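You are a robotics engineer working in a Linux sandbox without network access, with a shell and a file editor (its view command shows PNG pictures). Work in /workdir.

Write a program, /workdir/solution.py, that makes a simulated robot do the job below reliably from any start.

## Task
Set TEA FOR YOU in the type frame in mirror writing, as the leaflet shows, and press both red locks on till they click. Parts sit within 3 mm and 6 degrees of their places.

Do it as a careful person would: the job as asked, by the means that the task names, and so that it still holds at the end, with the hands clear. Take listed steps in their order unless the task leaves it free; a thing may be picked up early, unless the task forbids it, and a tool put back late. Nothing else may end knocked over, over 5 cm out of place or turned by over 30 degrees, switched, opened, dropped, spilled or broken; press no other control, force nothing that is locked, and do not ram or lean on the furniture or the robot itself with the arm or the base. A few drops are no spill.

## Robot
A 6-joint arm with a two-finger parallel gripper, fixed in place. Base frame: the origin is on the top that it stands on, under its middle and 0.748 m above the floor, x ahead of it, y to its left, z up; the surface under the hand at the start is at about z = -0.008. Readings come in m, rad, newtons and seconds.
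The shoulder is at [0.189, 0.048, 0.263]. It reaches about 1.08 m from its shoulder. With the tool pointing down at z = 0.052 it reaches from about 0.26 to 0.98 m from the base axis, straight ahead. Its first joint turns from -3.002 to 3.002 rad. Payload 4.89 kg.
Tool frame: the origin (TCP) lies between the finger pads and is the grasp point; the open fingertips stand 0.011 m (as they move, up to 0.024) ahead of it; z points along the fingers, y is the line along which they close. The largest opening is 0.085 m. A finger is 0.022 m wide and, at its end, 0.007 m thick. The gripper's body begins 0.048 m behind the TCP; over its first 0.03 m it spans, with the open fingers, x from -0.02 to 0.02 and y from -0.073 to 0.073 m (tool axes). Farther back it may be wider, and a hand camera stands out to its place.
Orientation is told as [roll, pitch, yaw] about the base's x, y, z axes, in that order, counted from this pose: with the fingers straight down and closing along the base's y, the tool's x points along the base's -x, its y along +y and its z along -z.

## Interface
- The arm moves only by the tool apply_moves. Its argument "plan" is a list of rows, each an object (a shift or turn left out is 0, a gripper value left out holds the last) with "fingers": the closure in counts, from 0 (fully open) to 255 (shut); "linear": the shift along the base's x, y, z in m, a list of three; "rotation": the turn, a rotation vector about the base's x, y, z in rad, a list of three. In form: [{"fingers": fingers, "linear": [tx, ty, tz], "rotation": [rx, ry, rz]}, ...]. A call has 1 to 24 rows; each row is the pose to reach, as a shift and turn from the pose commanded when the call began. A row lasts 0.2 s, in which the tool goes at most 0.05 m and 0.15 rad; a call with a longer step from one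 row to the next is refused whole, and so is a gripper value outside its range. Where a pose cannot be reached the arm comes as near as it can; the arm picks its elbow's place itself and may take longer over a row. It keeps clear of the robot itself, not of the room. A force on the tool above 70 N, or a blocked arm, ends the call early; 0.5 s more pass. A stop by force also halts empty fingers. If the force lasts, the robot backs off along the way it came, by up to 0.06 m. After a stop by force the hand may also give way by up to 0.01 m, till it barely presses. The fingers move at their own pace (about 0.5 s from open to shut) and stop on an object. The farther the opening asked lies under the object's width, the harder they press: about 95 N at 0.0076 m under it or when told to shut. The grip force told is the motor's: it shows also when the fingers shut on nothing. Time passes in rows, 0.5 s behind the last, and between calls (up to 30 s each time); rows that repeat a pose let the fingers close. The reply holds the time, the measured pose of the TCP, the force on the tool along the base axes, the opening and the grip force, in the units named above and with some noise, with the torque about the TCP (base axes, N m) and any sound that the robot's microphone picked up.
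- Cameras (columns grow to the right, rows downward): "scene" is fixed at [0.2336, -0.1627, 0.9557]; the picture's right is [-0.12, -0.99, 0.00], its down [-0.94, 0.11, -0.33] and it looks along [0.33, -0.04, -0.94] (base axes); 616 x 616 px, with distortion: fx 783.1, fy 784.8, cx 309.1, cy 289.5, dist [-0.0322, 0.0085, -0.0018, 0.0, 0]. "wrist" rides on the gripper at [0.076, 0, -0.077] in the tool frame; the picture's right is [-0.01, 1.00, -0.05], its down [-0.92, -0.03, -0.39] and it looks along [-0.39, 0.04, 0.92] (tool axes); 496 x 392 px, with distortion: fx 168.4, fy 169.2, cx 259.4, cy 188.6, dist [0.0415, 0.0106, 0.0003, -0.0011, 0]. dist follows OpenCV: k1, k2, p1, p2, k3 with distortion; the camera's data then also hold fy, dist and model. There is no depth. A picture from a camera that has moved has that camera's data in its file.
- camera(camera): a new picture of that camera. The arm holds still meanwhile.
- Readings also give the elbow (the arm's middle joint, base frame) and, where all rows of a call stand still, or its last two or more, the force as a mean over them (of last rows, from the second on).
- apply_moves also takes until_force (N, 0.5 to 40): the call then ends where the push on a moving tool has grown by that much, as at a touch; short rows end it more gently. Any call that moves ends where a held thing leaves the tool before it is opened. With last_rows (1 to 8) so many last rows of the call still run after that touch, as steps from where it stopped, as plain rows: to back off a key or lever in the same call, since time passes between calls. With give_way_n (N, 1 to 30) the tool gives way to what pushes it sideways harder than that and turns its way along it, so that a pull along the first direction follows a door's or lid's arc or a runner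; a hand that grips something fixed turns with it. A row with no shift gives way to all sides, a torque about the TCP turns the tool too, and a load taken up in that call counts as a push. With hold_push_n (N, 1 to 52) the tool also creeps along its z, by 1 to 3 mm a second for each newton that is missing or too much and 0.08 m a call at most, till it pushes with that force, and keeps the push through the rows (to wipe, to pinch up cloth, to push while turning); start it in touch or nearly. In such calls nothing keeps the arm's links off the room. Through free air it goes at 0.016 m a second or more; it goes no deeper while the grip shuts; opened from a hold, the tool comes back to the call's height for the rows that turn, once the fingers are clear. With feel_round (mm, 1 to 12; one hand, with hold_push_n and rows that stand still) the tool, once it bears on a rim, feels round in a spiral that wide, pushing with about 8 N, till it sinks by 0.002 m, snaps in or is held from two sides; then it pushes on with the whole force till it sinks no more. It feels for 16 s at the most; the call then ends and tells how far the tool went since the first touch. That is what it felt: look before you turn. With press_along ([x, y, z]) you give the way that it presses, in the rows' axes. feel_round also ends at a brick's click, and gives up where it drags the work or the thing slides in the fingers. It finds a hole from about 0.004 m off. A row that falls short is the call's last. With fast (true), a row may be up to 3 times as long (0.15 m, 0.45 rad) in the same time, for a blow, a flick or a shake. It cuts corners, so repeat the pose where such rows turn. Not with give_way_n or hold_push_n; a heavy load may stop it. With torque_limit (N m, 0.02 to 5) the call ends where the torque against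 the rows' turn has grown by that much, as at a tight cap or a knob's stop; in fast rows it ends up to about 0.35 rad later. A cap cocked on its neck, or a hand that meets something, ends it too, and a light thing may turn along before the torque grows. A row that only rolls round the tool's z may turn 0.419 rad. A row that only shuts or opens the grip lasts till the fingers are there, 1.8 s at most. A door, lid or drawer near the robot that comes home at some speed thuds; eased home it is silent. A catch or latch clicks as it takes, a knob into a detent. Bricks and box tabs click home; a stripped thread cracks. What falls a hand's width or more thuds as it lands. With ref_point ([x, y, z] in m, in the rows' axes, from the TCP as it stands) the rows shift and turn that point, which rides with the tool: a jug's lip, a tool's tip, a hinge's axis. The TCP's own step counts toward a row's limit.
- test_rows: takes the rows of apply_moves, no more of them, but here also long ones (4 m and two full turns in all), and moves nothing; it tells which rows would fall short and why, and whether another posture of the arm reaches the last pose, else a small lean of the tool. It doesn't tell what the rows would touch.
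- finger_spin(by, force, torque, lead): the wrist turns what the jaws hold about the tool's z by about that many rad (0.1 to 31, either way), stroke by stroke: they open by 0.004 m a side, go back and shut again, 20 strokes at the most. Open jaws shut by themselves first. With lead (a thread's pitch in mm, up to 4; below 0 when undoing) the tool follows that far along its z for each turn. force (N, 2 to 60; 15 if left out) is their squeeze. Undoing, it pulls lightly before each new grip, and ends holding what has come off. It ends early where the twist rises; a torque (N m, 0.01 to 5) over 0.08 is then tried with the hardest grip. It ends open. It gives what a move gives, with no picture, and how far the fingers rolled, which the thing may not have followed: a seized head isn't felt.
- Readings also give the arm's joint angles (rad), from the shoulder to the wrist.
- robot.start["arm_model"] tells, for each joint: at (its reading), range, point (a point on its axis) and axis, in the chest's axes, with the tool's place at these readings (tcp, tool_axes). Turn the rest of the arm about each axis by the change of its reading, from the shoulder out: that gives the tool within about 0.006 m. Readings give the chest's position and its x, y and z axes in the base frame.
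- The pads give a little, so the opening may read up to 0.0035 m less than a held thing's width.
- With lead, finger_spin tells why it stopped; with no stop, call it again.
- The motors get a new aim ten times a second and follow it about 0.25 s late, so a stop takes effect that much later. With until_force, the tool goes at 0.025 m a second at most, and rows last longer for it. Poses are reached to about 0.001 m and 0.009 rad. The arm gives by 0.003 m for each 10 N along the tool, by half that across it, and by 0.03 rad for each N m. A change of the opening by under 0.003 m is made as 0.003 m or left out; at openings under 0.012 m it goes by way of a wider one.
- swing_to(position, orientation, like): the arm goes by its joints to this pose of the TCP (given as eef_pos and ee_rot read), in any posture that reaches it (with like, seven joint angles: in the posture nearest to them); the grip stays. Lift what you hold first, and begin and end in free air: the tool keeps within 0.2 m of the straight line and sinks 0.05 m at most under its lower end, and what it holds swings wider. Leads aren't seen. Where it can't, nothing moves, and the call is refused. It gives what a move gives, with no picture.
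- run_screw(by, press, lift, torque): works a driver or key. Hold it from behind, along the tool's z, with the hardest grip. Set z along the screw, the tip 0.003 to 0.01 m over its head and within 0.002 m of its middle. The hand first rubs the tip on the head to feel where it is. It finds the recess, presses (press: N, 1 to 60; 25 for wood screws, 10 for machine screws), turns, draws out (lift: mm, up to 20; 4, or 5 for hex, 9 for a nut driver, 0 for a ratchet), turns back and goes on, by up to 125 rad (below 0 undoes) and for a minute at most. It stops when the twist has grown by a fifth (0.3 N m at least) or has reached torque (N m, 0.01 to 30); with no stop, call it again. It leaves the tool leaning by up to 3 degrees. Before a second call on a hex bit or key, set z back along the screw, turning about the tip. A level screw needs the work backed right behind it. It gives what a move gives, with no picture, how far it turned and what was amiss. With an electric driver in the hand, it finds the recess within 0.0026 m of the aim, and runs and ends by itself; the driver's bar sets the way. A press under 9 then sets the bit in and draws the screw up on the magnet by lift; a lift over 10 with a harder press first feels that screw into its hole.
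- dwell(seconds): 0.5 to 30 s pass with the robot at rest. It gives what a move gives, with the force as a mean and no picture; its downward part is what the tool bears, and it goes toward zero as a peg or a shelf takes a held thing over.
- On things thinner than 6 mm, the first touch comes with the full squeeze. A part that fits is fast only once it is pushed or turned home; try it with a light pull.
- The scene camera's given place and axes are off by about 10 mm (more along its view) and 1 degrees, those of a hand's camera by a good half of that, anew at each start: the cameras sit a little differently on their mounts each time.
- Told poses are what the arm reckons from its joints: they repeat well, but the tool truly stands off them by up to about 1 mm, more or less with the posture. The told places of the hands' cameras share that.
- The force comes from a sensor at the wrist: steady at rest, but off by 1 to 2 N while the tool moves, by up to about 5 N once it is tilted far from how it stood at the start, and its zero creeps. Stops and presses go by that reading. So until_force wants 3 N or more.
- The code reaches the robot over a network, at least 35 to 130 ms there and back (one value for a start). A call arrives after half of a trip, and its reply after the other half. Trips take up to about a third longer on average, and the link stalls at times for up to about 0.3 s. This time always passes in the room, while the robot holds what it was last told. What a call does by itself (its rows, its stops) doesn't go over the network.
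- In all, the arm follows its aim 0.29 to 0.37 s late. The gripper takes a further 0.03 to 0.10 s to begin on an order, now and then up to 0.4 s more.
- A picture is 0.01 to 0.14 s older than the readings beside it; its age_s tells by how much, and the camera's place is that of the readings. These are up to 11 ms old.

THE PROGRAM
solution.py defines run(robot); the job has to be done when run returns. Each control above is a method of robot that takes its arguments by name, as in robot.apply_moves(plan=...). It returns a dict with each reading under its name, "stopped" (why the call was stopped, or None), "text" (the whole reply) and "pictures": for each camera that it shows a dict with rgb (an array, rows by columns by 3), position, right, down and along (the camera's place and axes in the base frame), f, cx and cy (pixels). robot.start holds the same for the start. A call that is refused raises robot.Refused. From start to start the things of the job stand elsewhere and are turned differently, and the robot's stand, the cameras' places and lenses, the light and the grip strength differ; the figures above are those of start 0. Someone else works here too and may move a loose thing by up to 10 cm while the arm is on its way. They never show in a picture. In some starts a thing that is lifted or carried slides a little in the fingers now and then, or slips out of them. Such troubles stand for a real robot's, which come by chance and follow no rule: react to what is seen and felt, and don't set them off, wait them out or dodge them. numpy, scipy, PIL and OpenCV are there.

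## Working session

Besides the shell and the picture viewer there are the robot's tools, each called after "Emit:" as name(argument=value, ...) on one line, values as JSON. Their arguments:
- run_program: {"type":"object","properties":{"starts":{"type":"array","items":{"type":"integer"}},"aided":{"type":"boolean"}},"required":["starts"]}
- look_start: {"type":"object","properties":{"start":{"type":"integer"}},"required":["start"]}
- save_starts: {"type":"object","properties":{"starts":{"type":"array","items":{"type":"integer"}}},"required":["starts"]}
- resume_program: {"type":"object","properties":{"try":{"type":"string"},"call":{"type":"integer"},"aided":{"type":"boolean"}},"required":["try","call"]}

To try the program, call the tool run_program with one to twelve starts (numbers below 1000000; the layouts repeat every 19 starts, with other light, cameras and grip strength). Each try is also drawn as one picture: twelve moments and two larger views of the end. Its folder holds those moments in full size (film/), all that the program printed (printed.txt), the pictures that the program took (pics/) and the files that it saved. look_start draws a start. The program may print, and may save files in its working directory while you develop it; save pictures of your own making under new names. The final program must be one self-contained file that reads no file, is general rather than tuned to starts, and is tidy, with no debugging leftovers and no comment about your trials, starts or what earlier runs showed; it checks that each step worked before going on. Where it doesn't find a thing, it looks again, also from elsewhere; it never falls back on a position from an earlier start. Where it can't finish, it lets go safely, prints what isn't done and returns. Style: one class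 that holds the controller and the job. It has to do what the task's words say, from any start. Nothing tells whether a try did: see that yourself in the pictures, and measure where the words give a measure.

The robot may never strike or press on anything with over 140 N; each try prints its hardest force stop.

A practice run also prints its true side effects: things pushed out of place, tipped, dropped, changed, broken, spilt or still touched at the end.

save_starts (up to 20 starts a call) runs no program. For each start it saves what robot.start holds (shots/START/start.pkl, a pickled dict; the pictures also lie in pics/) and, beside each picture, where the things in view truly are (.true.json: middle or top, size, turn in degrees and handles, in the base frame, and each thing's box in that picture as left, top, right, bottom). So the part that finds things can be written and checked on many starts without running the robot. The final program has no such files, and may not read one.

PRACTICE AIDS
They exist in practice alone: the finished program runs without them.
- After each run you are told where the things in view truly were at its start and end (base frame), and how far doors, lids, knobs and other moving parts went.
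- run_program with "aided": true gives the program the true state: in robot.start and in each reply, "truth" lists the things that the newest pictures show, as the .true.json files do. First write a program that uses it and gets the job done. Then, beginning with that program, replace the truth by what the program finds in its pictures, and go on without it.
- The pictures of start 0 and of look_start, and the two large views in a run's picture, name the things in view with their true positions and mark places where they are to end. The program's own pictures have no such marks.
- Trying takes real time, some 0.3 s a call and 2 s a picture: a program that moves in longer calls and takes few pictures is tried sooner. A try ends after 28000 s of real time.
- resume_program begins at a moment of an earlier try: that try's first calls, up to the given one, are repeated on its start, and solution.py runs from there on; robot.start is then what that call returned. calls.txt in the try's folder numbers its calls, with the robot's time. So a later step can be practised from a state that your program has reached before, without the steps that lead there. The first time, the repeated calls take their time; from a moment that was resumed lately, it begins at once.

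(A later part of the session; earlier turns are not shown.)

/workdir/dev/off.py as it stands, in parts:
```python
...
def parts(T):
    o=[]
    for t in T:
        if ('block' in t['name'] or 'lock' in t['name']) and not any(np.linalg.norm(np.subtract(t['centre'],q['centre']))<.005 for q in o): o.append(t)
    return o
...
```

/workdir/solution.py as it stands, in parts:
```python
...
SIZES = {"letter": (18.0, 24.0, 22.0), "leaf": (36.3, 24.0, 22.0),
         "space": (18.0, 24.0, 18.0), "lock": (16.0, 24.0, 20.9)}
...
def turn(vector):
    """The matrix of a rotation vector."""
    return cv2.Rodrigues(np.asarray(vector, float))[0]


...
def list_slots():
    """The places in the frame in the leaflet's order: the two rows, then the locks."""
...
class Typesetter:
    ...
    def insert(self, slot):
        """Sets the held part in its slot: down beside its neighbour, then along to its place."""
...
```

Emit:
run_program(starts=[1900,1901,1902,1903,1904,1905,1906,1907,1908,1909])

```text
start 1900: the program ran to its end; ended at 731 s after 563 calls; force stops 0; side effects: none; picture: runs/025_start1900/film.png
truly, at the start (base frame, m): leaf block middle [0.709, -0.203, 0.016], turned 23.0 degrees; letter a block middle [0.674, -0.332, 0.016], turned 80.0 degrees; letter e block middle [0.441, -0.243, 0.016], turned 24.0 degrees; letter t block middle [0.459, -0.005, 0.016], turned 63.0 degrees; leaf block middle [0.5, -0.043, 0.016], turned 139.0 degrees; letter u block middle [0.449, -0.066, 0.016], turned 152.0 degrees; letter o block middle [0.334, -0.131, 0.016], turned 148.0 degrees; letter y block middle [0.689, -0.366, 0.016], turned -166.0 degrees; space block middle [0.658, -0.455, 0.013], turned 73.0 degrees; letter r block middle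 [0.338, -0.233, 0.004], turned -17.0 degrees; letter o block middle [0.579, -0.335, 0.016], turned 180.0 degrees; letter f block middle [0.74, -0.338, 0.016], turned 140.0 degrees; red lock middle [0.404, -0.015, 0.012], turned -38.0 degrees; red lock middle [0.528, 0.017, 0.012], turned 28.0 degrees; leaflet middle [0.763, -0.034, 0.125], turned -53.0 degrees; type frame middle [0.532, -0.208, 0.012], turned -53.0 degrees
truly, at the end (base frame, m): leaf block middle [0.572, -0.223, 0.023], turned -54.0 degrees; letter a block middle [0.535, -0.173, 0.023], turned -54.0 degrees; letter e block middle [0.545, -0.188, 0.023], turned -54.0 degrees; letter t block middle [0.557, -0.202, 0.023], turned -54.0 degrees; leaf block middle [0.519, -0.152, 0.023], turned 126.0 degrees; letter u block middle [0.479, -0.171, 0.023], turned -54.0 degrees; letter o block middle [0.489, -0.185, 0.023], turned 126.0 degrees; letter y block middle [0.5, -0.199, 0.023], turned -54.0 degrees; space block middle [0.51, -0.213, 0.021], turned 126.0 degrees; letter r block middle [0.521, -0.227, 0.023], turned -54.0 degrees; letter o block middle [0.531, -0.241, 0.023], turned 126.0 degrees; letter f block middle [0.542, -0.255, 0.023], turned -54.0 degrees; red lock middle [0.552, -0.27, 0.022], turned 126.0 degrees; red lock middle [0.587, -0.244, 0.022], turned -53.0 degrees; type frame middle [0.533, -0.207, 0.012], turned -53.0 degrees; teal project board middle [0.547, -0.196, -0.002], turned -53.0 degrees
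The type is set; both locks have clicked.

start 1901: the program ran to its end; ended at 910 s after 739 calls; force stops 0; side effects: none; picture: runs/025_start1901/film.png
truly, at the start (base frame, m): leaf block middle [0.487, -0.415, 0.018], turned 6.0 degrees; letter a block middle [0.181, -0.476, 0.006], turned 143.0 degrees; letter e block middle [0.259, -0.753, 0.018], turned 132.0 degrees; letter t block middle [0.326, -0.109, 0.006], turned -74.0 degrees; leaf block middle [0.423, -0.203, 0.018], turned 153.0 degrees; letter u block middle [0.233, -0.686, 0.018], turned 92.0 degrees; letter o block middle [0.178, -0.562, 0.006], turned 117.0 degrees; letter y block middle [0.3, -0.286, 0.018], turned -27.0 degrees; space block middle [0.44, -0.286, 0.015], turned -178.0 degrees; letter r block middle [0.38, -0.734, 0.018], turned -155.0 degrees; letter o block middle [0.425, -0.337, 0.018], turned -62.0 degrees; letter f block middle [0.407, -0.595, 0.018], turned 68.0 degrees; red lock middle [0.418, -0.416, 0.014], turned -120.0 degrees; red lock middle [0.463, -0.334, 0.014], turned 173.0 degrees; type frame middle [0.331, -0.436, 0.014], turned -83.0 degrees; letter p block middle [0.275, -0.644, 0.018], turned -75.0 degrees
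truly, at the end (base frame, m): leaf block middle [0.357, -0.469, 0.026], turned -84.0 degrees; letter a block middle [0.35, -0.407, 0.026], turned -83.0 degrees; letter e block middle [0.351, -0.424, 0.026], turned -83.0 degrees; letter t block middle [0.354, -0.443, 0.026], turned -83.0 degrees; leaf block middle [0.346, -0.381, 0.026], turned 97.0 degrees; letter u block middle [0.302, -0.378, 0.026], turned -83.0 degrees; letter o block middle [0.312, -0.465, 0.026], turned 97.0 degrees; letter y block middle [0.306, -0.413, 0.026], turned -83.0 degrees; space block middle [0.308, -0.43, 0.023], turned 97.0 degrees; letter r block middle [0.31, -0.447, 0.026], turned -83.0 degrees; letter o block middle [0.304, -0.395, 0.026], turned -83.0 degrees; letter f block middle [0.314, -0.482, 0.026], turned -83.0 degrees; red lock middle [0.36, -0.495, 0.024], turned -83.0 degrees; red lock middle [0.317, -0.501, 0.024], turned -83.0 degrees; type frame middle [0.331, -0.436, 0.014], turned -83.0 degrees; teal project board middle [0.35, -0.434, 0.0], turned -83.0 degrees
The type is set; both locks have clicked.

start 1902: the program ran to its end; ended at 813 s after 684 calls; force stops 0; side effects: none; picture: runs/025_start1902/film.png
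truly, at the start (base frame, m): leaf block middle [0.208, -0.778, 0.02], turned 14.0 degrees; letter a block middle [0.001, -0.815, 0.02], turned 48.0 degrees; letter e block middle [0.076, -0.509, 0.02], turned -36.0 degrees; letter t block middle [0.08, -0.857, 0.02], turned -70.0 degrees; leaf block middle [0.261, -0.745, 0.02], turned 73.0 degrees; letter u block middle [-0.014, -0.639, 0.006], turned 75.0 degrees; letter o block middle [0.247, -0.275, 0.02], turned 142.0 degrees; letter y block middle [0.289, -0.546, 0.02], turned 174.0 degrees; space block middle [0.159, -0.679, 0.017], turned -12.0 degrees; letter r block middle [0.09, -0.737, 0.02], turned 32.0 degrees; letter o block middle [0.183, -0.356, 0.02], turned 176.0 degrees; letter f block middle [0.095, -0.475, 0.02], turned -117.0 degrees; red lock middle [0.338, -0.473, 0.016], turned 128.0 degrees; red lock middle [0.295, -0.449, 0.016], turned -139.0 degrees; type frame middle [0.156, -0.563, 0.016], turned -104.0 degrees; teal project board middle [0.175, -0.567, 0.003], turned -104.0 degrees
truly, at the end (base frame, m): leaf block middle [0.172, -0.601, 0.028], turned 77.0 degrees; letter a block middle [0.186, -0.542, 0.028], turned -103.0 degrees; letter e block middle [0.182, -0.559, 0.028], turned -103.0 degrees; letter t block middle [0.178, -0.576, 0.028], turned -103.0 degrees; leaf block middle [0.192, -0.516, 0.028], turned 77.0 degrees; letter u block middle [0.152, -0.498, 0.028], turned -103.0 degrees; letter o block middle [0.132, -0.583, 0.028], turned 77.0 degrees; letter y block middle [0.144, -0.532, 0.028], turned -103.0 degrees; space block middle [0.14, -0.549, 0.025], turned -103.0 degrees; letter r block middle [0.135, -0.566, 0.028], turned -103.0 degrees; letter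 o block middle [0.148, -0.515, 0.028], turned 77.0 degrees; letter f block middle [0.128, -0.6, 0.028], turned -103.0 degrees; red lock middle [0.124, -0.618, 0.027], turned -103.0 degrees; red lock middle [0.166, -0.627, 0.027], turned 77.0 degrees; type frame middle [0.159, -0.562, 0.016], turned -103.0 degrees; teal project board middle [0.175, -0.568, 0.003], turned -104.0 degrees
The type is set; both locks have clicked.

start 1903: the program ran to its end; ended at 841 s after 683 calls; force stops 0; side effects: none; picture: runs/025_start1903/film.png
truly, at the start (base frame, m): leaf block middle [0.223, 0.696, 0.019], turned 120.0 degrees; letter a block middle [0.4, 0.441, 0.007], turned 5.0 degrees; letter e block middle [0.001, 0.293, 0.019], turned 49.0 degrees; letter t block middle [0.031, 0.558, 0.019], turned 161.0 degrees; leaf block middle [0.066, 0.418, 0.019], turned 146.0 degrees; letter u block middle [0.161, 0.593, 0.019], turned -137.0 degrees; letter o block middle [0.234, 0.286, 0.007], turned 2.0 degrees; letter y block middle [0.377, 0.729, 0.019], turned 140.0 degrees; space block middle [0.303, 0.569, 0.016], turned 125.0 degrees; letter r block middle [0.514, 0.596, 0.007], turned 22.0 degrees; letter o block middle [0.298, 0.463, 0.019], turned 88.0 degrees; letter f block middle [-0.01, 0.485, 0.019], turned 35.0 degrees; red lock middle [0.095, 0.366, 0.015], turned 15.0 degrees; red lock middle [0.158, 0.641, 0.015], turned -22.0 degrees; leaflet middle [0.018, 0.734, 0.129], turned 45.0 degrees; type frame middle [0.209, 0.507, 0.015], turned 44.0 degrees
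truly, at the end (base frame, m): leaf block middle [0.22, 0.546, 0.027], turned 44.0 degrees; letter a block middle [0.177, 0.505, 0.026], turned 44.0 degrees; letter e block middle [0.189, 0.516, 0.026], turned 44.0 degrees; letter t block middle [0.201, 0.528, 0.027], turned 44.0 degrees; leaf block middle [0.159, 0.487, 0.026], turned 44.0 degrees; letter u block middle [0.181, 0.451, 0.026], turned 43.0 degrees; letter o block middle [0.242, 0.509, 0.026], turned 44.0 degrees; letter y block middle [0.206, 0.474, 0.027], turned 43.0 degrees; space block middle [0.218, 0.486, 0.024], turned 44.0 degrees; letter r block middle [0.231, 0.497, 0.026], turned 44.0 degrees; letter o block middle [0.193, 0.463, 0.027], turned 43.0 degrees; letter f block middle [0.255, 0.521, 0.026], turned 44.0 degrees; red lock middle [0.238, 0.563, 0.025], turned -136.0 degrees; red lock middle [0.267, 0.532, 0.025], turned -136.0 degrees; type frame middle [0.209, 0.506, 0.015], turned 44.0 degrees; teal project board middle [0.196, 0.52, 0.002], turned 44.0 degrees
The type is set; both locks have clicked.

start 1904: the program ran to its end; ended at 742 s after 603 calls; force stops 0; side effects: none; picture: runs/025_start1904/film.png
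truly, at the start (base frame, m): leaf block middle [0.651, -0.388, 0.021], turned 124.0 degrees; letter a block middle [0.363, -0.203, 0.021], turned 82.0 degrees; letter e block middle [0.384, -0.35, 0.021], turned -105.0 degrees; letter t block middle [0.615, -0.436, 0.021], turned 180.0 degrees; leaf block middle [0.38, -0.095, 0.021], turned -99.0 degrees; letter u block middle [0.44, -0.075, 0.021], turned -142.0 degrees; letter o block middle [0.362, -0.44, 0.01], turned 129.0 degrees; letter y block middle [0.618, -0.316, 0.021], turned -155.0 degrees; space block middle [0.535, -0.13, 0.019], turned -167.0 degrees; letter r block middle [0.426, -0.58, 0.01], turned 38.0 degrees; letter o block middle [0.377, -0.011, 0.021], turned 79.0 degrees; letter f block middle [0.515, -0.518, 0.021], turned -64.0 degrees; red lock middle [0.403, -0.178, 0.018], turned 128.0 degrees; red lock middle [0.486, -0.108, 0.018], turned -97.0 degrees; type frame middle [0.439, -0.289, 0.018], turned -57.0 degrees; teal project board middle [0.455, -0.279, 0.004], turned -57.0 degrees
truly, at the end (base frame, m): leaf block middle [0.477, -0.307, 0.029], turned 123.0 degrees; letter a block middle [0.444, -0.256, 0.029], turned -57.0 degrees; letter e block middle [0.453, -0.27, 0.029], turned -58.0 degrees; letter t block middle [0.463, -0.285, 0.029], turned -57.0 degrees; leaf block middle [0.429, -0.234, 0.029], turned -57.0 degrees; letter u block middle [0.388, -0.249, 0.029], turned -57.0 degrees; letter o block middle [0.397, -0.264, 0.029], turned 123.0 degrees; letter y block middle [0.407, -0.279, 0.029], turned -57.0 degrees; space block middle [0.416, -0.294, 0.026], turned 123.0 degrees; letter r block middle [0.426, -0.309, 0.029], turned -57.0 degrees; letter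 o block middle [0.435, -0.323, 0.029], turned 123.0 degrees; letter f block middle [0.446, -0.339, 0.029], turned -57.0 degrees; red lock middle [0.454, -0.353, 0.028], turned 123.0 degrees; red lock middle [0.491, -0.33, 0.028], turned 123.0 degrees; type frame middle [0.439, -0.289, 0.018], turned -57.0 degrees; teal project board middle [0.455, -0.279, 0.004], turned -57.0 degrees
The type is set; both locks have clicked.

start 1905: the program ran to its end; ended at 850 s after 822 calls; force stops 0; side effects: none; picture: runs/025_start1905/film.png
truly, at the start (base frame, m): leaf block middle [0.347, -0.582, 0.015], turned -155.0 degrees; letter a block middle [0.06, -0.394, 0.004], turned 171.0 degrees; letter e block middle [0.261, -0.631, 0.015], turned 142.0 degrees; letter t block middle [0.118, -0.451, 0.015], turned 164.0 degrees; leaf block middle [0.204, -0.307, 0.015], turned -2.0 degrees; letter u block middle [0.082, -0.608, 0.015], turned -133.0 degrees; letter o block middle [0.31, -0.359, 0.015], turned 49.0 degrees; letter y block middle [0.213, -0.628, 0.015], turned -128.0 degrees; space block middle [0.246, -0.148, 0.013], turned -26.0 degrees; letter r block middle [0.298, -0.271, 0.015], turned -59.0 degrees; letter o block middle [0.219, -0.769, 0.004], turned -116.0 degrees; letter f block middle [0.128, -0.268, 0.015], turned -170.0 degrees; red lock middle [0.313, -0.228, 0.012], turned 20.0 degrees; red lock middle [0.198, -0.546, 0.012], turned 7.0 degrees; type frame middle [0.205, -0.428, 0.012], turned -93.0 degrees; letter p block middle [0.115, -0.618, 0.015], turned -85.0 degrees
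truly, at the end (base frame, m): leaf block middle [0.225, -0.465, 0.023], turned 86.0 degrees; letter a block middle [0.227, -0.404, 0.023], turned -93.0 degrees; letter e block middle [0.227, -0.422, 0.023], turned -94.0 degrees; letter t block middle [0.226, -0.439, 0.023], turned -94.0 degrees; leaf block middle [0.229, -0.378, 0.023], turned -93.0 degrees; letter u block middle [0.187, -0.368, 0.023], turned -94.0 degrees; letter o block middle [0.185, -0.385, 0.023], turned 86.0 degrees; letter y block middle [0.185, -0.402, 0.023], turned -94.0 degrees; space block middle [0.184, -0.42, 0.02], turned -93.0 degrees; letter r block middle [0.182, -0.437, 0.023], turned -93.0 degrees; letter o block middle [0.181, -0.454, 0.023], turned -93.0 degrees; letter f block middle [0.18, -0.472, 0.023], turned -93.0 degrees; red lock middle [0.179, -0.489, 0.022], turned 87.0 degrees; red lock middle [0.223, -0.492, 0.022], turned -93.0 degrees; type frame middle [0.205, -0.429, 0.012], turned -93.0 degrees; teal project board middle [0.223, -0.43, -0.002], turned -93.0 degrees
The type is set; both locks have clicked.

start 1906: the program ran to its end; ended at 664 s after 553 calls; force stops 0; side effects: none; picture: runs/025_start1906/film.png
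truly, at the start (base frame, m): leaf block middle [0.446, -0.593, 0.017], turned 160.0 degrees; letter a block middle [0.466, -0.652, 0.017], turned 10.0 degrees; letter e block middle [0.249, -0.384, 0.017], turned -142.0 degrees; letter t block middle [0.439, -0.258, 0.017], turned 65.0 degrees; leaf block middle [0.295, -0.225, 0.017], turned 18.0 degrees; letter u block middle [0.267, -0.672, 0.017], turned 6.0 degrees; letter o block middle [0.424, -0.515, 0.017], turned 131.0 degrees; letter y block middle [0.415, -0.376, 0.017], turned 119.0 degrees; space block middle [0.374, -0.196, 0.014], turned 123.0 degrees; letter r block middle [0.137, -0.3, 0.002], turned 163.0 degrees; letter o block middle [0.448, -0.315, 0.017], turned 97.0 degrees; letter f block middle [0.262, -0.282, 0.017], turned -61.0 degrees; red lock middle [0.432, -0.154, 0.013], turned 72.0 degrees; red lock middle [0.406, -0.105, 0.013], turned 112.0 degrees; leaflet middle [0.635, -0.378, 0.126], turned -76.0 degrees
truly, at the end (base frame, m): leaf block middle [0.37, -0.447, 0.024], turned 103.0 degrees; letter a block middle [0.356, -0.389, 0.024], turned -77.0 degrees; letter e block middle [0.361, -0.405, 0.024], turned -77.0 degrees; letter t block middle [0.365, -0.422, 0.024], turned -77.0 degrees; leaf block middle [0.351, -0.364, 0.024], turned -77.0 degrees; letter u block middle [0.308, -0.365, 0.024], turned -77.0 degrees; letter o block middle [0.326, -0.448, 0.024], turned 103.0 degrees; letter y block middle [0.315, -0.398, 0.024], turned -77.0 degrees; space block middle [0.319, -0.415, 0.022], turned 103.0 degrees; letter r block middle [0.322, -0.431, 0.024], turned -77.0 degrees; letter o block middle [0.312, -0.381, 0.024], turned 103.0 degrees; letter f block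 middle [0.331, -0.465, 0.024], turned -77.0 degrees; red lock middle [0.376, -0.472, 0.023], turned 103.0 degrees; red lock middle [0.335, -0.482, 0.023], turned -77.0 degrees; type frame middle [0.342, -0.418, 0.013], turned -77.0 degrees; teal project board middle [0.362, -0.414, 0.0], turned -78.0 degrees
The type is set; both locks have clicked.

start 1907: the program ran to its end; ended at 627 s after 529 calls; force stops 0; side effects: none; picture: runs/025_start1907/film.png
truly, at the start (base frame, m): leaf block middle [0.48, -0.597, 0.017], turned 38.0 degrees; letter a block middle [0.534, -0.387, 0.017], turned -80.0 degrees; letter e block middle [0.509, -0.5, 0.017], turned -97.0 degrees; letter t block middle [0.259, -0.266, 0.017], turned 21.0 degrees; leaf block middle [0.352, -0.162, 0.017], turned -177.0 degrees; letter u block middle [0.296, -0.566, 0.006], turned -37.0 degrees; letter o block middle [0.402, -0.148, 0.017], turned -92.0 degrees; letter y block middle [0.473, -0.351, 0.017], turned -154.0 degrees; space block middle [0.265, -0.342, 0.014], turned 29.0 degrees; letter r block middle [0.301, -0.482, 0.017], turned 130.0 degrees; letter o block middle [0.537, -0.72, 0.006], turned 25.0 degrees; letter f block middle [0.448, -0.184, 0.017], turned 112.0 degrees; red lock middle [0.51, -0.238, 0.013], turned 76.0 degrees; red lock middle [0.42, -0.222, 0.013], turned 164.0 degrees; type frame middle [0.414, -0.402, 0.013], turned -75.0 degrees; teal project board middle [0.432, -0.397, 0.0], turned -75.0 degrees
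truly, at the end (base frame, m): leaf block middle [0.443, -0.431, 0.024], turned 105.0 degrees; letter a block middle [0.428, -0.373, 0.024], turned -75.0 degrees; letter e block middle [0.433, -0.389, 0.024], turned -75.0 degrees; letter t block middle [0.436, -0.406, 0.024], turned -75.0 degrees; leaf block middle [0.422, -0.348, 0.024], turned 104.0 degrees; letter u block middle [0.378, -0.35, 0.024], turned -76.0 degrees; letter o block middle [0.383, -0.367, 0.024], turned -75.0 degrees; letter y block middle [0.387, -0.383, 0.024], turned -75.0 degrees; space block middle [0.391, -0.4, 0.022], turned 105.0 degrees; letter r block middle [0.395, -0.416, 0.024], turned -75.0 degrees; letter o block middle [0.4, -0.433, 0.024], turned 105.0 degrees; letter f block middle [0.404, -0.449, 0.024], turned -76.0 degrees; red lock middle [0.449, -0.455, 0.023], turned 105.0 degrees; red lock middle [0.408, -0.466, 0.023], turned -76.0 degrees; type frame middle [0.414, -0.402, 0.013], turned -75.0 degrees; teal project board middle [0.432, -0.397, 0.0], turned -75.0 degrees
The type is set; both locks have clicked.

start 1908: the program ran to its end; ended at 830 s after 649 calls; force stops 0; side effects: none; picture: runs/025_start1908/film.png
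truly, at the start (base frame, m): leaf block middle [0.344, -0.444, 0.021], turned 68.0 degrees; letter a block middle [0.317, -0.538, 0.021], turned 82.0 degrees; letter e block middle [0.084, -0.392, 0.021], turned -12.0 degrees; letter t block middle [0.132, -0.416, 0.021], turned -128.0 degrees; leaf block middle [0.335, -0.581, 0.021], turned -35.0 degrees; letter u block middle [0.216, -0.714, 0.021], turned 76.0 degrees; letter o block middle [0.116, -0.524, 0.021], turned -82.0 degrees; letter y block middle [0.285, -0.251, 0.021], turned -84.0 degrees; space block middle [0.265, -0.366, 0.018], turned 118.0 degrees; letter r block middle [0.071, -0.76, 0.021], turned 83.0 degrees; letter o block middle [0.296, -0.419, 0.021], turned -84.0 degrees; letter f block middle [0.292, -0.714, 0.021], turned 6.0 degrees; red lock middle [0.334, -0.635, 0.017], turned -9.0 degrees; red lock middle [0.299, -0.664, 0.017], turned 169.0 degrees; letter p block middle [0.088, -0.686, 0.021], turned -91.0 degrees; type frame middle [0.2, -0.503, 0.017], turned -99.0 degrees
truly, at the end (base frame, m): leaf block middle [0.231, -0.455, 0.028], turned 81.0 degrees; letter a block middle [0.226, -0.481, 0.028], turned -99.0 degrees; letter e block middle [0.224, -0.499, 0.028], turned -99.0 degrees; letter t block middle [0.222, -0.516, 0.028], turned -99.0 degrees; leaf block middle [0.217, -0.543, 0.028], turned -98.0 degrees; letter u block middle [0.189, -0.439, 0.028], turned -99.0 degrees; letter o block middle [0.186, -0.457, 0.028], turned -99.0 degrees; letter y block middle [0.183, -0.475, 0.028], turned -99.0 degrees; space block middle [0.181, -0.492, 0.026], turned 81.0 degrees; letter r block middle [0.178, -0.51, 0.028], turned -99.0 degrees; letter o block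 middle [0.175, -0.527, 0.028], turned -99.0 degrees; letter f block middle [0.173, -0.545, 0.028], turned -98.0 degrees; red lock middle [0.213, -0.569, 0.027], turned -98.0 degrees; red lock middle [0.17, -0.562, 0.027], turned 81.0 degrees; type frame middle [0.201, -0.504, 0.017], turned -99.0 degrees; teal project board middle [0.22, -0.506, 0.003], turned -99.0 degrees
The type is set; both locks have clicked.

start 1909: the program ran to its end; ended at 668 s after 517 calls; force stops 0; side effects: none; picture: runs/025_start1909/film.png
truly, at the start (base frame, m): leaf block middle [0.415, -0.618, 0.013], turned -124.0 degrees; letter a block middle [0.176, -0.324, 0.001], turned 103.0 degrees; letter e block middle [0.257, -0.408, 0.013], turned -179.0 degrees; letter t block middle [0.562, -0.457, 0.013], turned 162.0 degrees; leaf block middle [0.357, -0.26, 0.013], turned 5.0 degrees; letter u block middle [0.264, -0.644, 0.001], turned 91.0 degrees; letter o block middle [0.525, -0.621, 0.013], turned -80.0 degrees; letter y block middle [0.504, -0.332, 0.013], turned 108.0 degrees; space block middle [0.288, -0.433, 0.01], turned 123.0 degrees; letter r block middle [0.488, -0.592, 0.013], turned -125.0 degrees; letter o block middle [0.451, -0.31, 0.013], turned 151.0 degrees; letter f block middle [0.387, -0.151, 0.013], turned -135.0 degrees; red lock middle [0.502, -0.264, 0.009], turned 132.0 degrees; red lock middle [0.525, -0.551, 0.009], turned -119.0 degrees; letter p block middle [0.345, -0.612, 0.013], turned -69.0 degrees; type frame middle [0.379, -0.395, 0.009], turned -77.0 degrees
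truly, at the end (base frame, m): leaf block middle [0.405, -0.424, 0.02], turned -77.0 degrees; letter a block middle [0.391, -0.365, 0.02], turned -77.0 degrees; letter e block middle [0.395, -0.382, 0.02], turned -77.0 degrees; letter t block middle [0.399, -0.398, 0.02], turned -77.0 degrees; leaf block middle [0.386, -0.34, 0.02], turned -77.0 degrees; letter u block middle [0.343, -0.341, 0.02], turned -77.0 degrees; letter o block middle [0.362, -0.424, 0.02], turned -77.0 degrees; letter y block middle [0.35, -0.374, 0.02], turned -77.0 degrees; space block middle [0.354, -0.391, 0.017], turned 103.0 degrees; letter r block middle [0.358, -0.407, 0.02], turned -77.0 degrees; letter o block middle [0.346, -0.357, 0.02], turned 103.0 degrees; letter f block middle [0.365, -0.441, 0.02], turned -76.0 degrees; red lock middle [0.369, -0.458, 0.019], turned -77.0 degrees; red lock middle [0.411, -0.449, 0.019], turned 103.0 degrees; type frame middle [0.377, -0.394, 0.009], turned -77.0 degrees; teal project board middle [0.398, -0.39, -0.004], turned -77.0 degrees
The type is set; both locks have clicked.
```

```bash
cd /workdir && ls runs/025_start1900 runs/025_start1900/film | head -50; ls runs/025_start1900/pics | tail -4; head -5 runs/025_start1900/calls.txt; for s in 1900 1901 1902 1903 1904 1905 1906 1907 1908 1909; do echo $s $(grep -ci "thud" runs/025_start$s/calls.txt) $(grep -ci "left the\|leaves\|slip" runs/025_start$s/calls.txt); done
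```

```text
runs/025_start1900:
calls.txt
film
film.png
pics
printed.txt
solution.py

runs/025_start1900/film:
00_0s.png
01_28s.png
02_60s.png
03_111s.png
04_141s.png
05_176s.png
06_236s.png
07_310s.png
08_383s.png
09_472s.png
10_619s.png
11_731s.png
603_wrist.json
603_wrist.png
608_wrist.json
608_wrist.png
1 0.9 s apply_moves
2 1.0 s test_rows
3 3.2 s apply_moves
4 4.1 s apply_moves
5 4.2 s camera
1900 0 0
1901 0 0
1902 0 0
1903 0 0
1904 0 0
1905 0 0
1906 0 0
1907 0 0
1908 0 0
1909 0 0
```

View /workdir/runs/025_start1905/film.png

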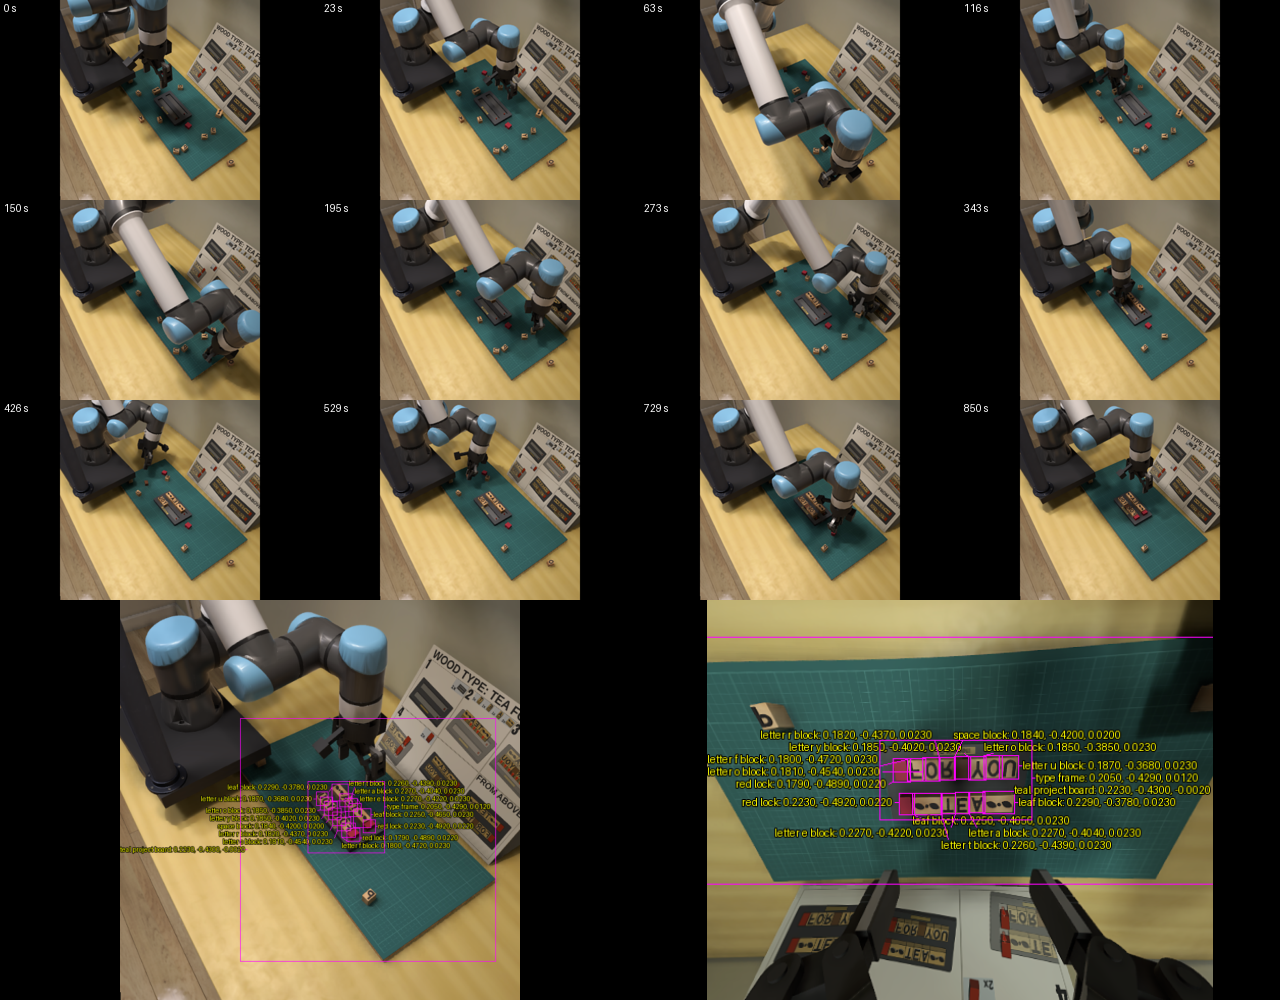

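```bash
cd /workdir && cat > dev/ends.py <<'EOF'
"""Offsets of the reported end places from the slots. Lines: start | frame x y z yaw | name x y z yaw ..."""
import sys, numpy as np
sys.path.insert(0,'/workdir')
import solution as S
from scipy.optimize import linear_sum_assignment as lsa
for line in open(sys.argv[1]):
    if not line.strip(): continue
    f=[p.split() for p in line.split(';')]
    st=f[0][0]; fx,fy,fz,fyaw=map(float,f[1][1:]); parts=[(p[0],*map(float,p[1:])) for p in f[2:]]
    R=S.turn(S.UP*np.radians(fyaw))[:2,:2]
    loc=np.array([(np.array(p[1:3])-(fx,fy))@R for p in parts])
    slots=S.list_slots()
    locks=np.array([l for l,p in zip(loc,parts) if p[0]=='lock'])
    unit=(locks[:,0].mean()+abs(locks[0,1]-locks[1,1]))/(64+45)
    C=np.array([[np.hypot(*(l-np.array([s.x,s.y])*unit))+(1e3 if s.name!=p[0] else 0) for s in slots] for l,p in zip(loc,parts)])
    r,c=lsa(C)
    ang=[abs((p[4]-fyaw+(90 if p[0] in S.EITHER_WAY else 180))%(180 if p[0] in S.EITHER_WAY else 360)-(90 if p[0] in S.EITHER_WAY else 180)) for p in parts]
    dz=[p[3]-fz-unit*(S.SIZES[slots[j].kind][2]+(S.RELIEF if slots[j].kind in('letter','leaf') else 0))/2 for p,j in zip(parts,c)]
    print(st,len(parts),'unit %.3f'%unit,'max off %.1f mm (%s)'%(C[r,c].max(),parts[C[r,c].argmax()][0]),'max turn',max(ang),'dz %.1f..%.1f'%(min(dz),max(dz)))
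EOF
cat > /tmp/e25.txt <<'EOF'
1900; frame 533 -207 12 -53; leaf 572 -223 23 -54; A 535 -173 23 -54; E 545 -188 23 -54; T 557 -202 23 -54; leaf 519 -152 23 126; U 479 -171 23 -54; O 489 -185 23 126; Y 500 -199 23 -54; space 510 -213 21 126; R 521 -227 23 -54; O 531 -241 23 126; F 542 -255 23 -54; lock 552 -270 22 126; lock 587 -244 22 -53
1901; frame 331 -436 14 -83; leaf 357 -469 26 -84; A 350 -407 26 -83; E 351 -424 26 -83; T 354 -443 26 -83; leaf 346 -381 26 97; U 302 -378 26 -83; O 312 -465 26 97; Y 306 -413 26 -83; space 308 -430 23 97; R 310 -447 26 -83; O 304 -395 26 -83; F 314 -482 26 -83; lock 360 -495 24 -83; lock 317 -501 24 -83
1902; frame 159 -562 16 -103; leaf 172 -601 28 77; A 186 -542 28 -103; E 182 -559 28 -103; T 178 -576 28 -103; leaf 192 -516 28 77; U 152 -498 28 -103; O 132 -583 28 77; Y 144 -532 28 -103; space 140 -549 25 -103; R 135 -566 28 -103; O 148 -515 28 77; F 128 -600 28 -103; lock 124 -618 27 -103; lock 166 -627 27 77
1903; frame 209 506 15 44; leaf 220 546 27 44; A 177 505 26 44; E 189 516 26 44; T 201 528 27 44; leaf 159 487 26 44; U 181 451 26 43; O 242 509 26 44; Y 206 474 27 43; space 218 486 24 44; R 231 497 26 44; O 193 463 27 43; F 255 521 26 44; lock 238 563 25 -136; lock 267 532 25 -136
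1904; frame 439 -289 18 -57; leaf 477 -307 29 123; A 444 -256 29 -57; E 453 -270 29 -58; T 463 -285 29 -57; leaf 429 -234 29 -57; U 388 -249 29 -57; O 397 -264 29 123; Y 407 -279 29 -57; space 416 -294 26 123; R 426 -309 29 -57; O 435 -323 29 123; F 446 -339 29 -57; lock 454 -353 28 123; lock 491 -330 28 123
1905; frame 205 -429 12 -93; leaf 225 -465 23 86; A 227 -404 23 -93; E 227 -422 23 -94; T 226 -439 23 -94; leaf 229 -378 23 -93; U 187 -368 23 -94; O 185 -385 23 86; Y 185 -402 23 -94; space 184 -420 20 -93; R 182 -437 23 -93; O 181 -454 23 -93; F 180 -472 23 -93; lock 179 -489 22 87; lock 223 -492 22 -93
1906; frame 342 -418 13 -77; leaf 370 -447 24 103; A 356 -389 24 -77; E 361 -405 24 -77; T 365 -422 24 -77; leaf 351 -364 24 -77; U 308 -365 24 -77; O 326 -448 24 103; Y 315 -398 24 -77; space 319 -415 22 103; R 322 -431 24 -77; O 312 -381 24 103; F 331 -465 24 -77; lock 376 -472 23 103; lock 335 -482 23 -77
1907; frame 414 -402 13 -75; leaf 443 -431 24 105; A 428 -373 24 -75; E 433 -389 24 -75; T 436 -406 24 -75; leaf 422 -348 24 104; U 378 -350 24 -76; O 383 -367 24 -75; Y 387 -383 24 -75; space 391 -400 22 105; R 395 -416 24 -75; O 400 -433 24 105; F 404 -449 24 -76; lock 449 -455 23 105; lock 408 -466 23 -76
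1908; frame 201 -504 17 -99; leaf 231 -455 28 81; A 226 -481 28 -99; E 224 -499 28 -99; T 222 -516 28 -99; leaf 217 -543 28 -98; U 189 -439 28 -99; O 186 -457 28 -99; Y 183 -475 28 -99; space 181 -492 26 81; R 178 -510 28 -99; O 175 -527 28 -99; F 173 -545 28 -98; lock 213 -569 27 -98; lock 170 -562 27 81
1909; frame 377 -394 9 -77; leaf 405 -424 20 -77; A 391 -365 20 -77; E 395 -382 20 -77; T 399 -398 20 -77; leaf 386 -340 20 -77; U 343 -341 20 -77; O 362 -424 20 -77; Y 350 -374 20 -77; space 354 -391 17 103; R 358 -407 20 -77; O 346 -357 20 103; F 365 -441 20 -76; lock 369 -458 19 -77; lock 411 -449 19 103
EOF
python3 dev/ends.py /tmp/e25.txt
cat > dev/lastpics.py <<'EOF'
import sys, glob, cv2, numpy as np, os
tiles=[]
for run in sys.argv[2:]:
    pics=sorted(glob.glob(run+'/pics/*_wrist.png'),key=lambda p:int(os.path.basename(p).split('_')[0]))
    im=cv2.imread(pics[-2]); h,w=im.shape[:2]
    t=cv2.resize(im[h//2-70:h//2+50, w//2-95:w//2+115],None,fx=2,fy=2,interpolation=cv2.INTER_CUBIC)
    cv2.putText(t,run.split('start')[1],(4,16),0,0.55,(255,255,255),2); tiles.append(t)
while len(tiles)%3: tiles.append(np.zeros_like(tiles[0]))
cv2.imwrite(sys.argv[1],np.vstack([np.hstack(tiles[i:i+3]) for i in range(0,len(tiles),3)]))
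EOF
python3 dev/lastpics.py /tmp/last25.png runs/025_start19*
```

```text
1900 14 unit 0.968 max off 1.2 mm (T) max turn 1.0 dz -0.2..0.3
1901 14 unit 0.971 max off 1.4 mm (E) max turn 1.0 dz -0.1..0.8
1902 14 unit 0.964 max off 0.9 mm (R) max turn 0.0 dz 0.3..0.9
1903 14 unit 0.941 max off 1.5 mm (O) max turn 1.0 dz 0.2..1.2
1904 14 unit 0.971 max off 1.8 mm (F) max turn 1.0 dz -0.7..-0.1
1905 14 unit 0.970 max off 1.3 mm (lock) max turn 1.0 dz -0.7..-0.1
1906 14 unit 0.942 max off 1.3 mm (R) max turn 0.0 dz 0.1..0.5
1907 14 unit 0.942 max off 1.2 mm (lock) max turn 1.0 dz 0.1..0.5
1908 14 unit 0.971 max off 1.5 mm (U) max turn 1.0 dz -0.2..0.3
1909 14 unit 0.953 max off 1.3 mm (A) max turn 1.0 dz -0.6..0.0
```

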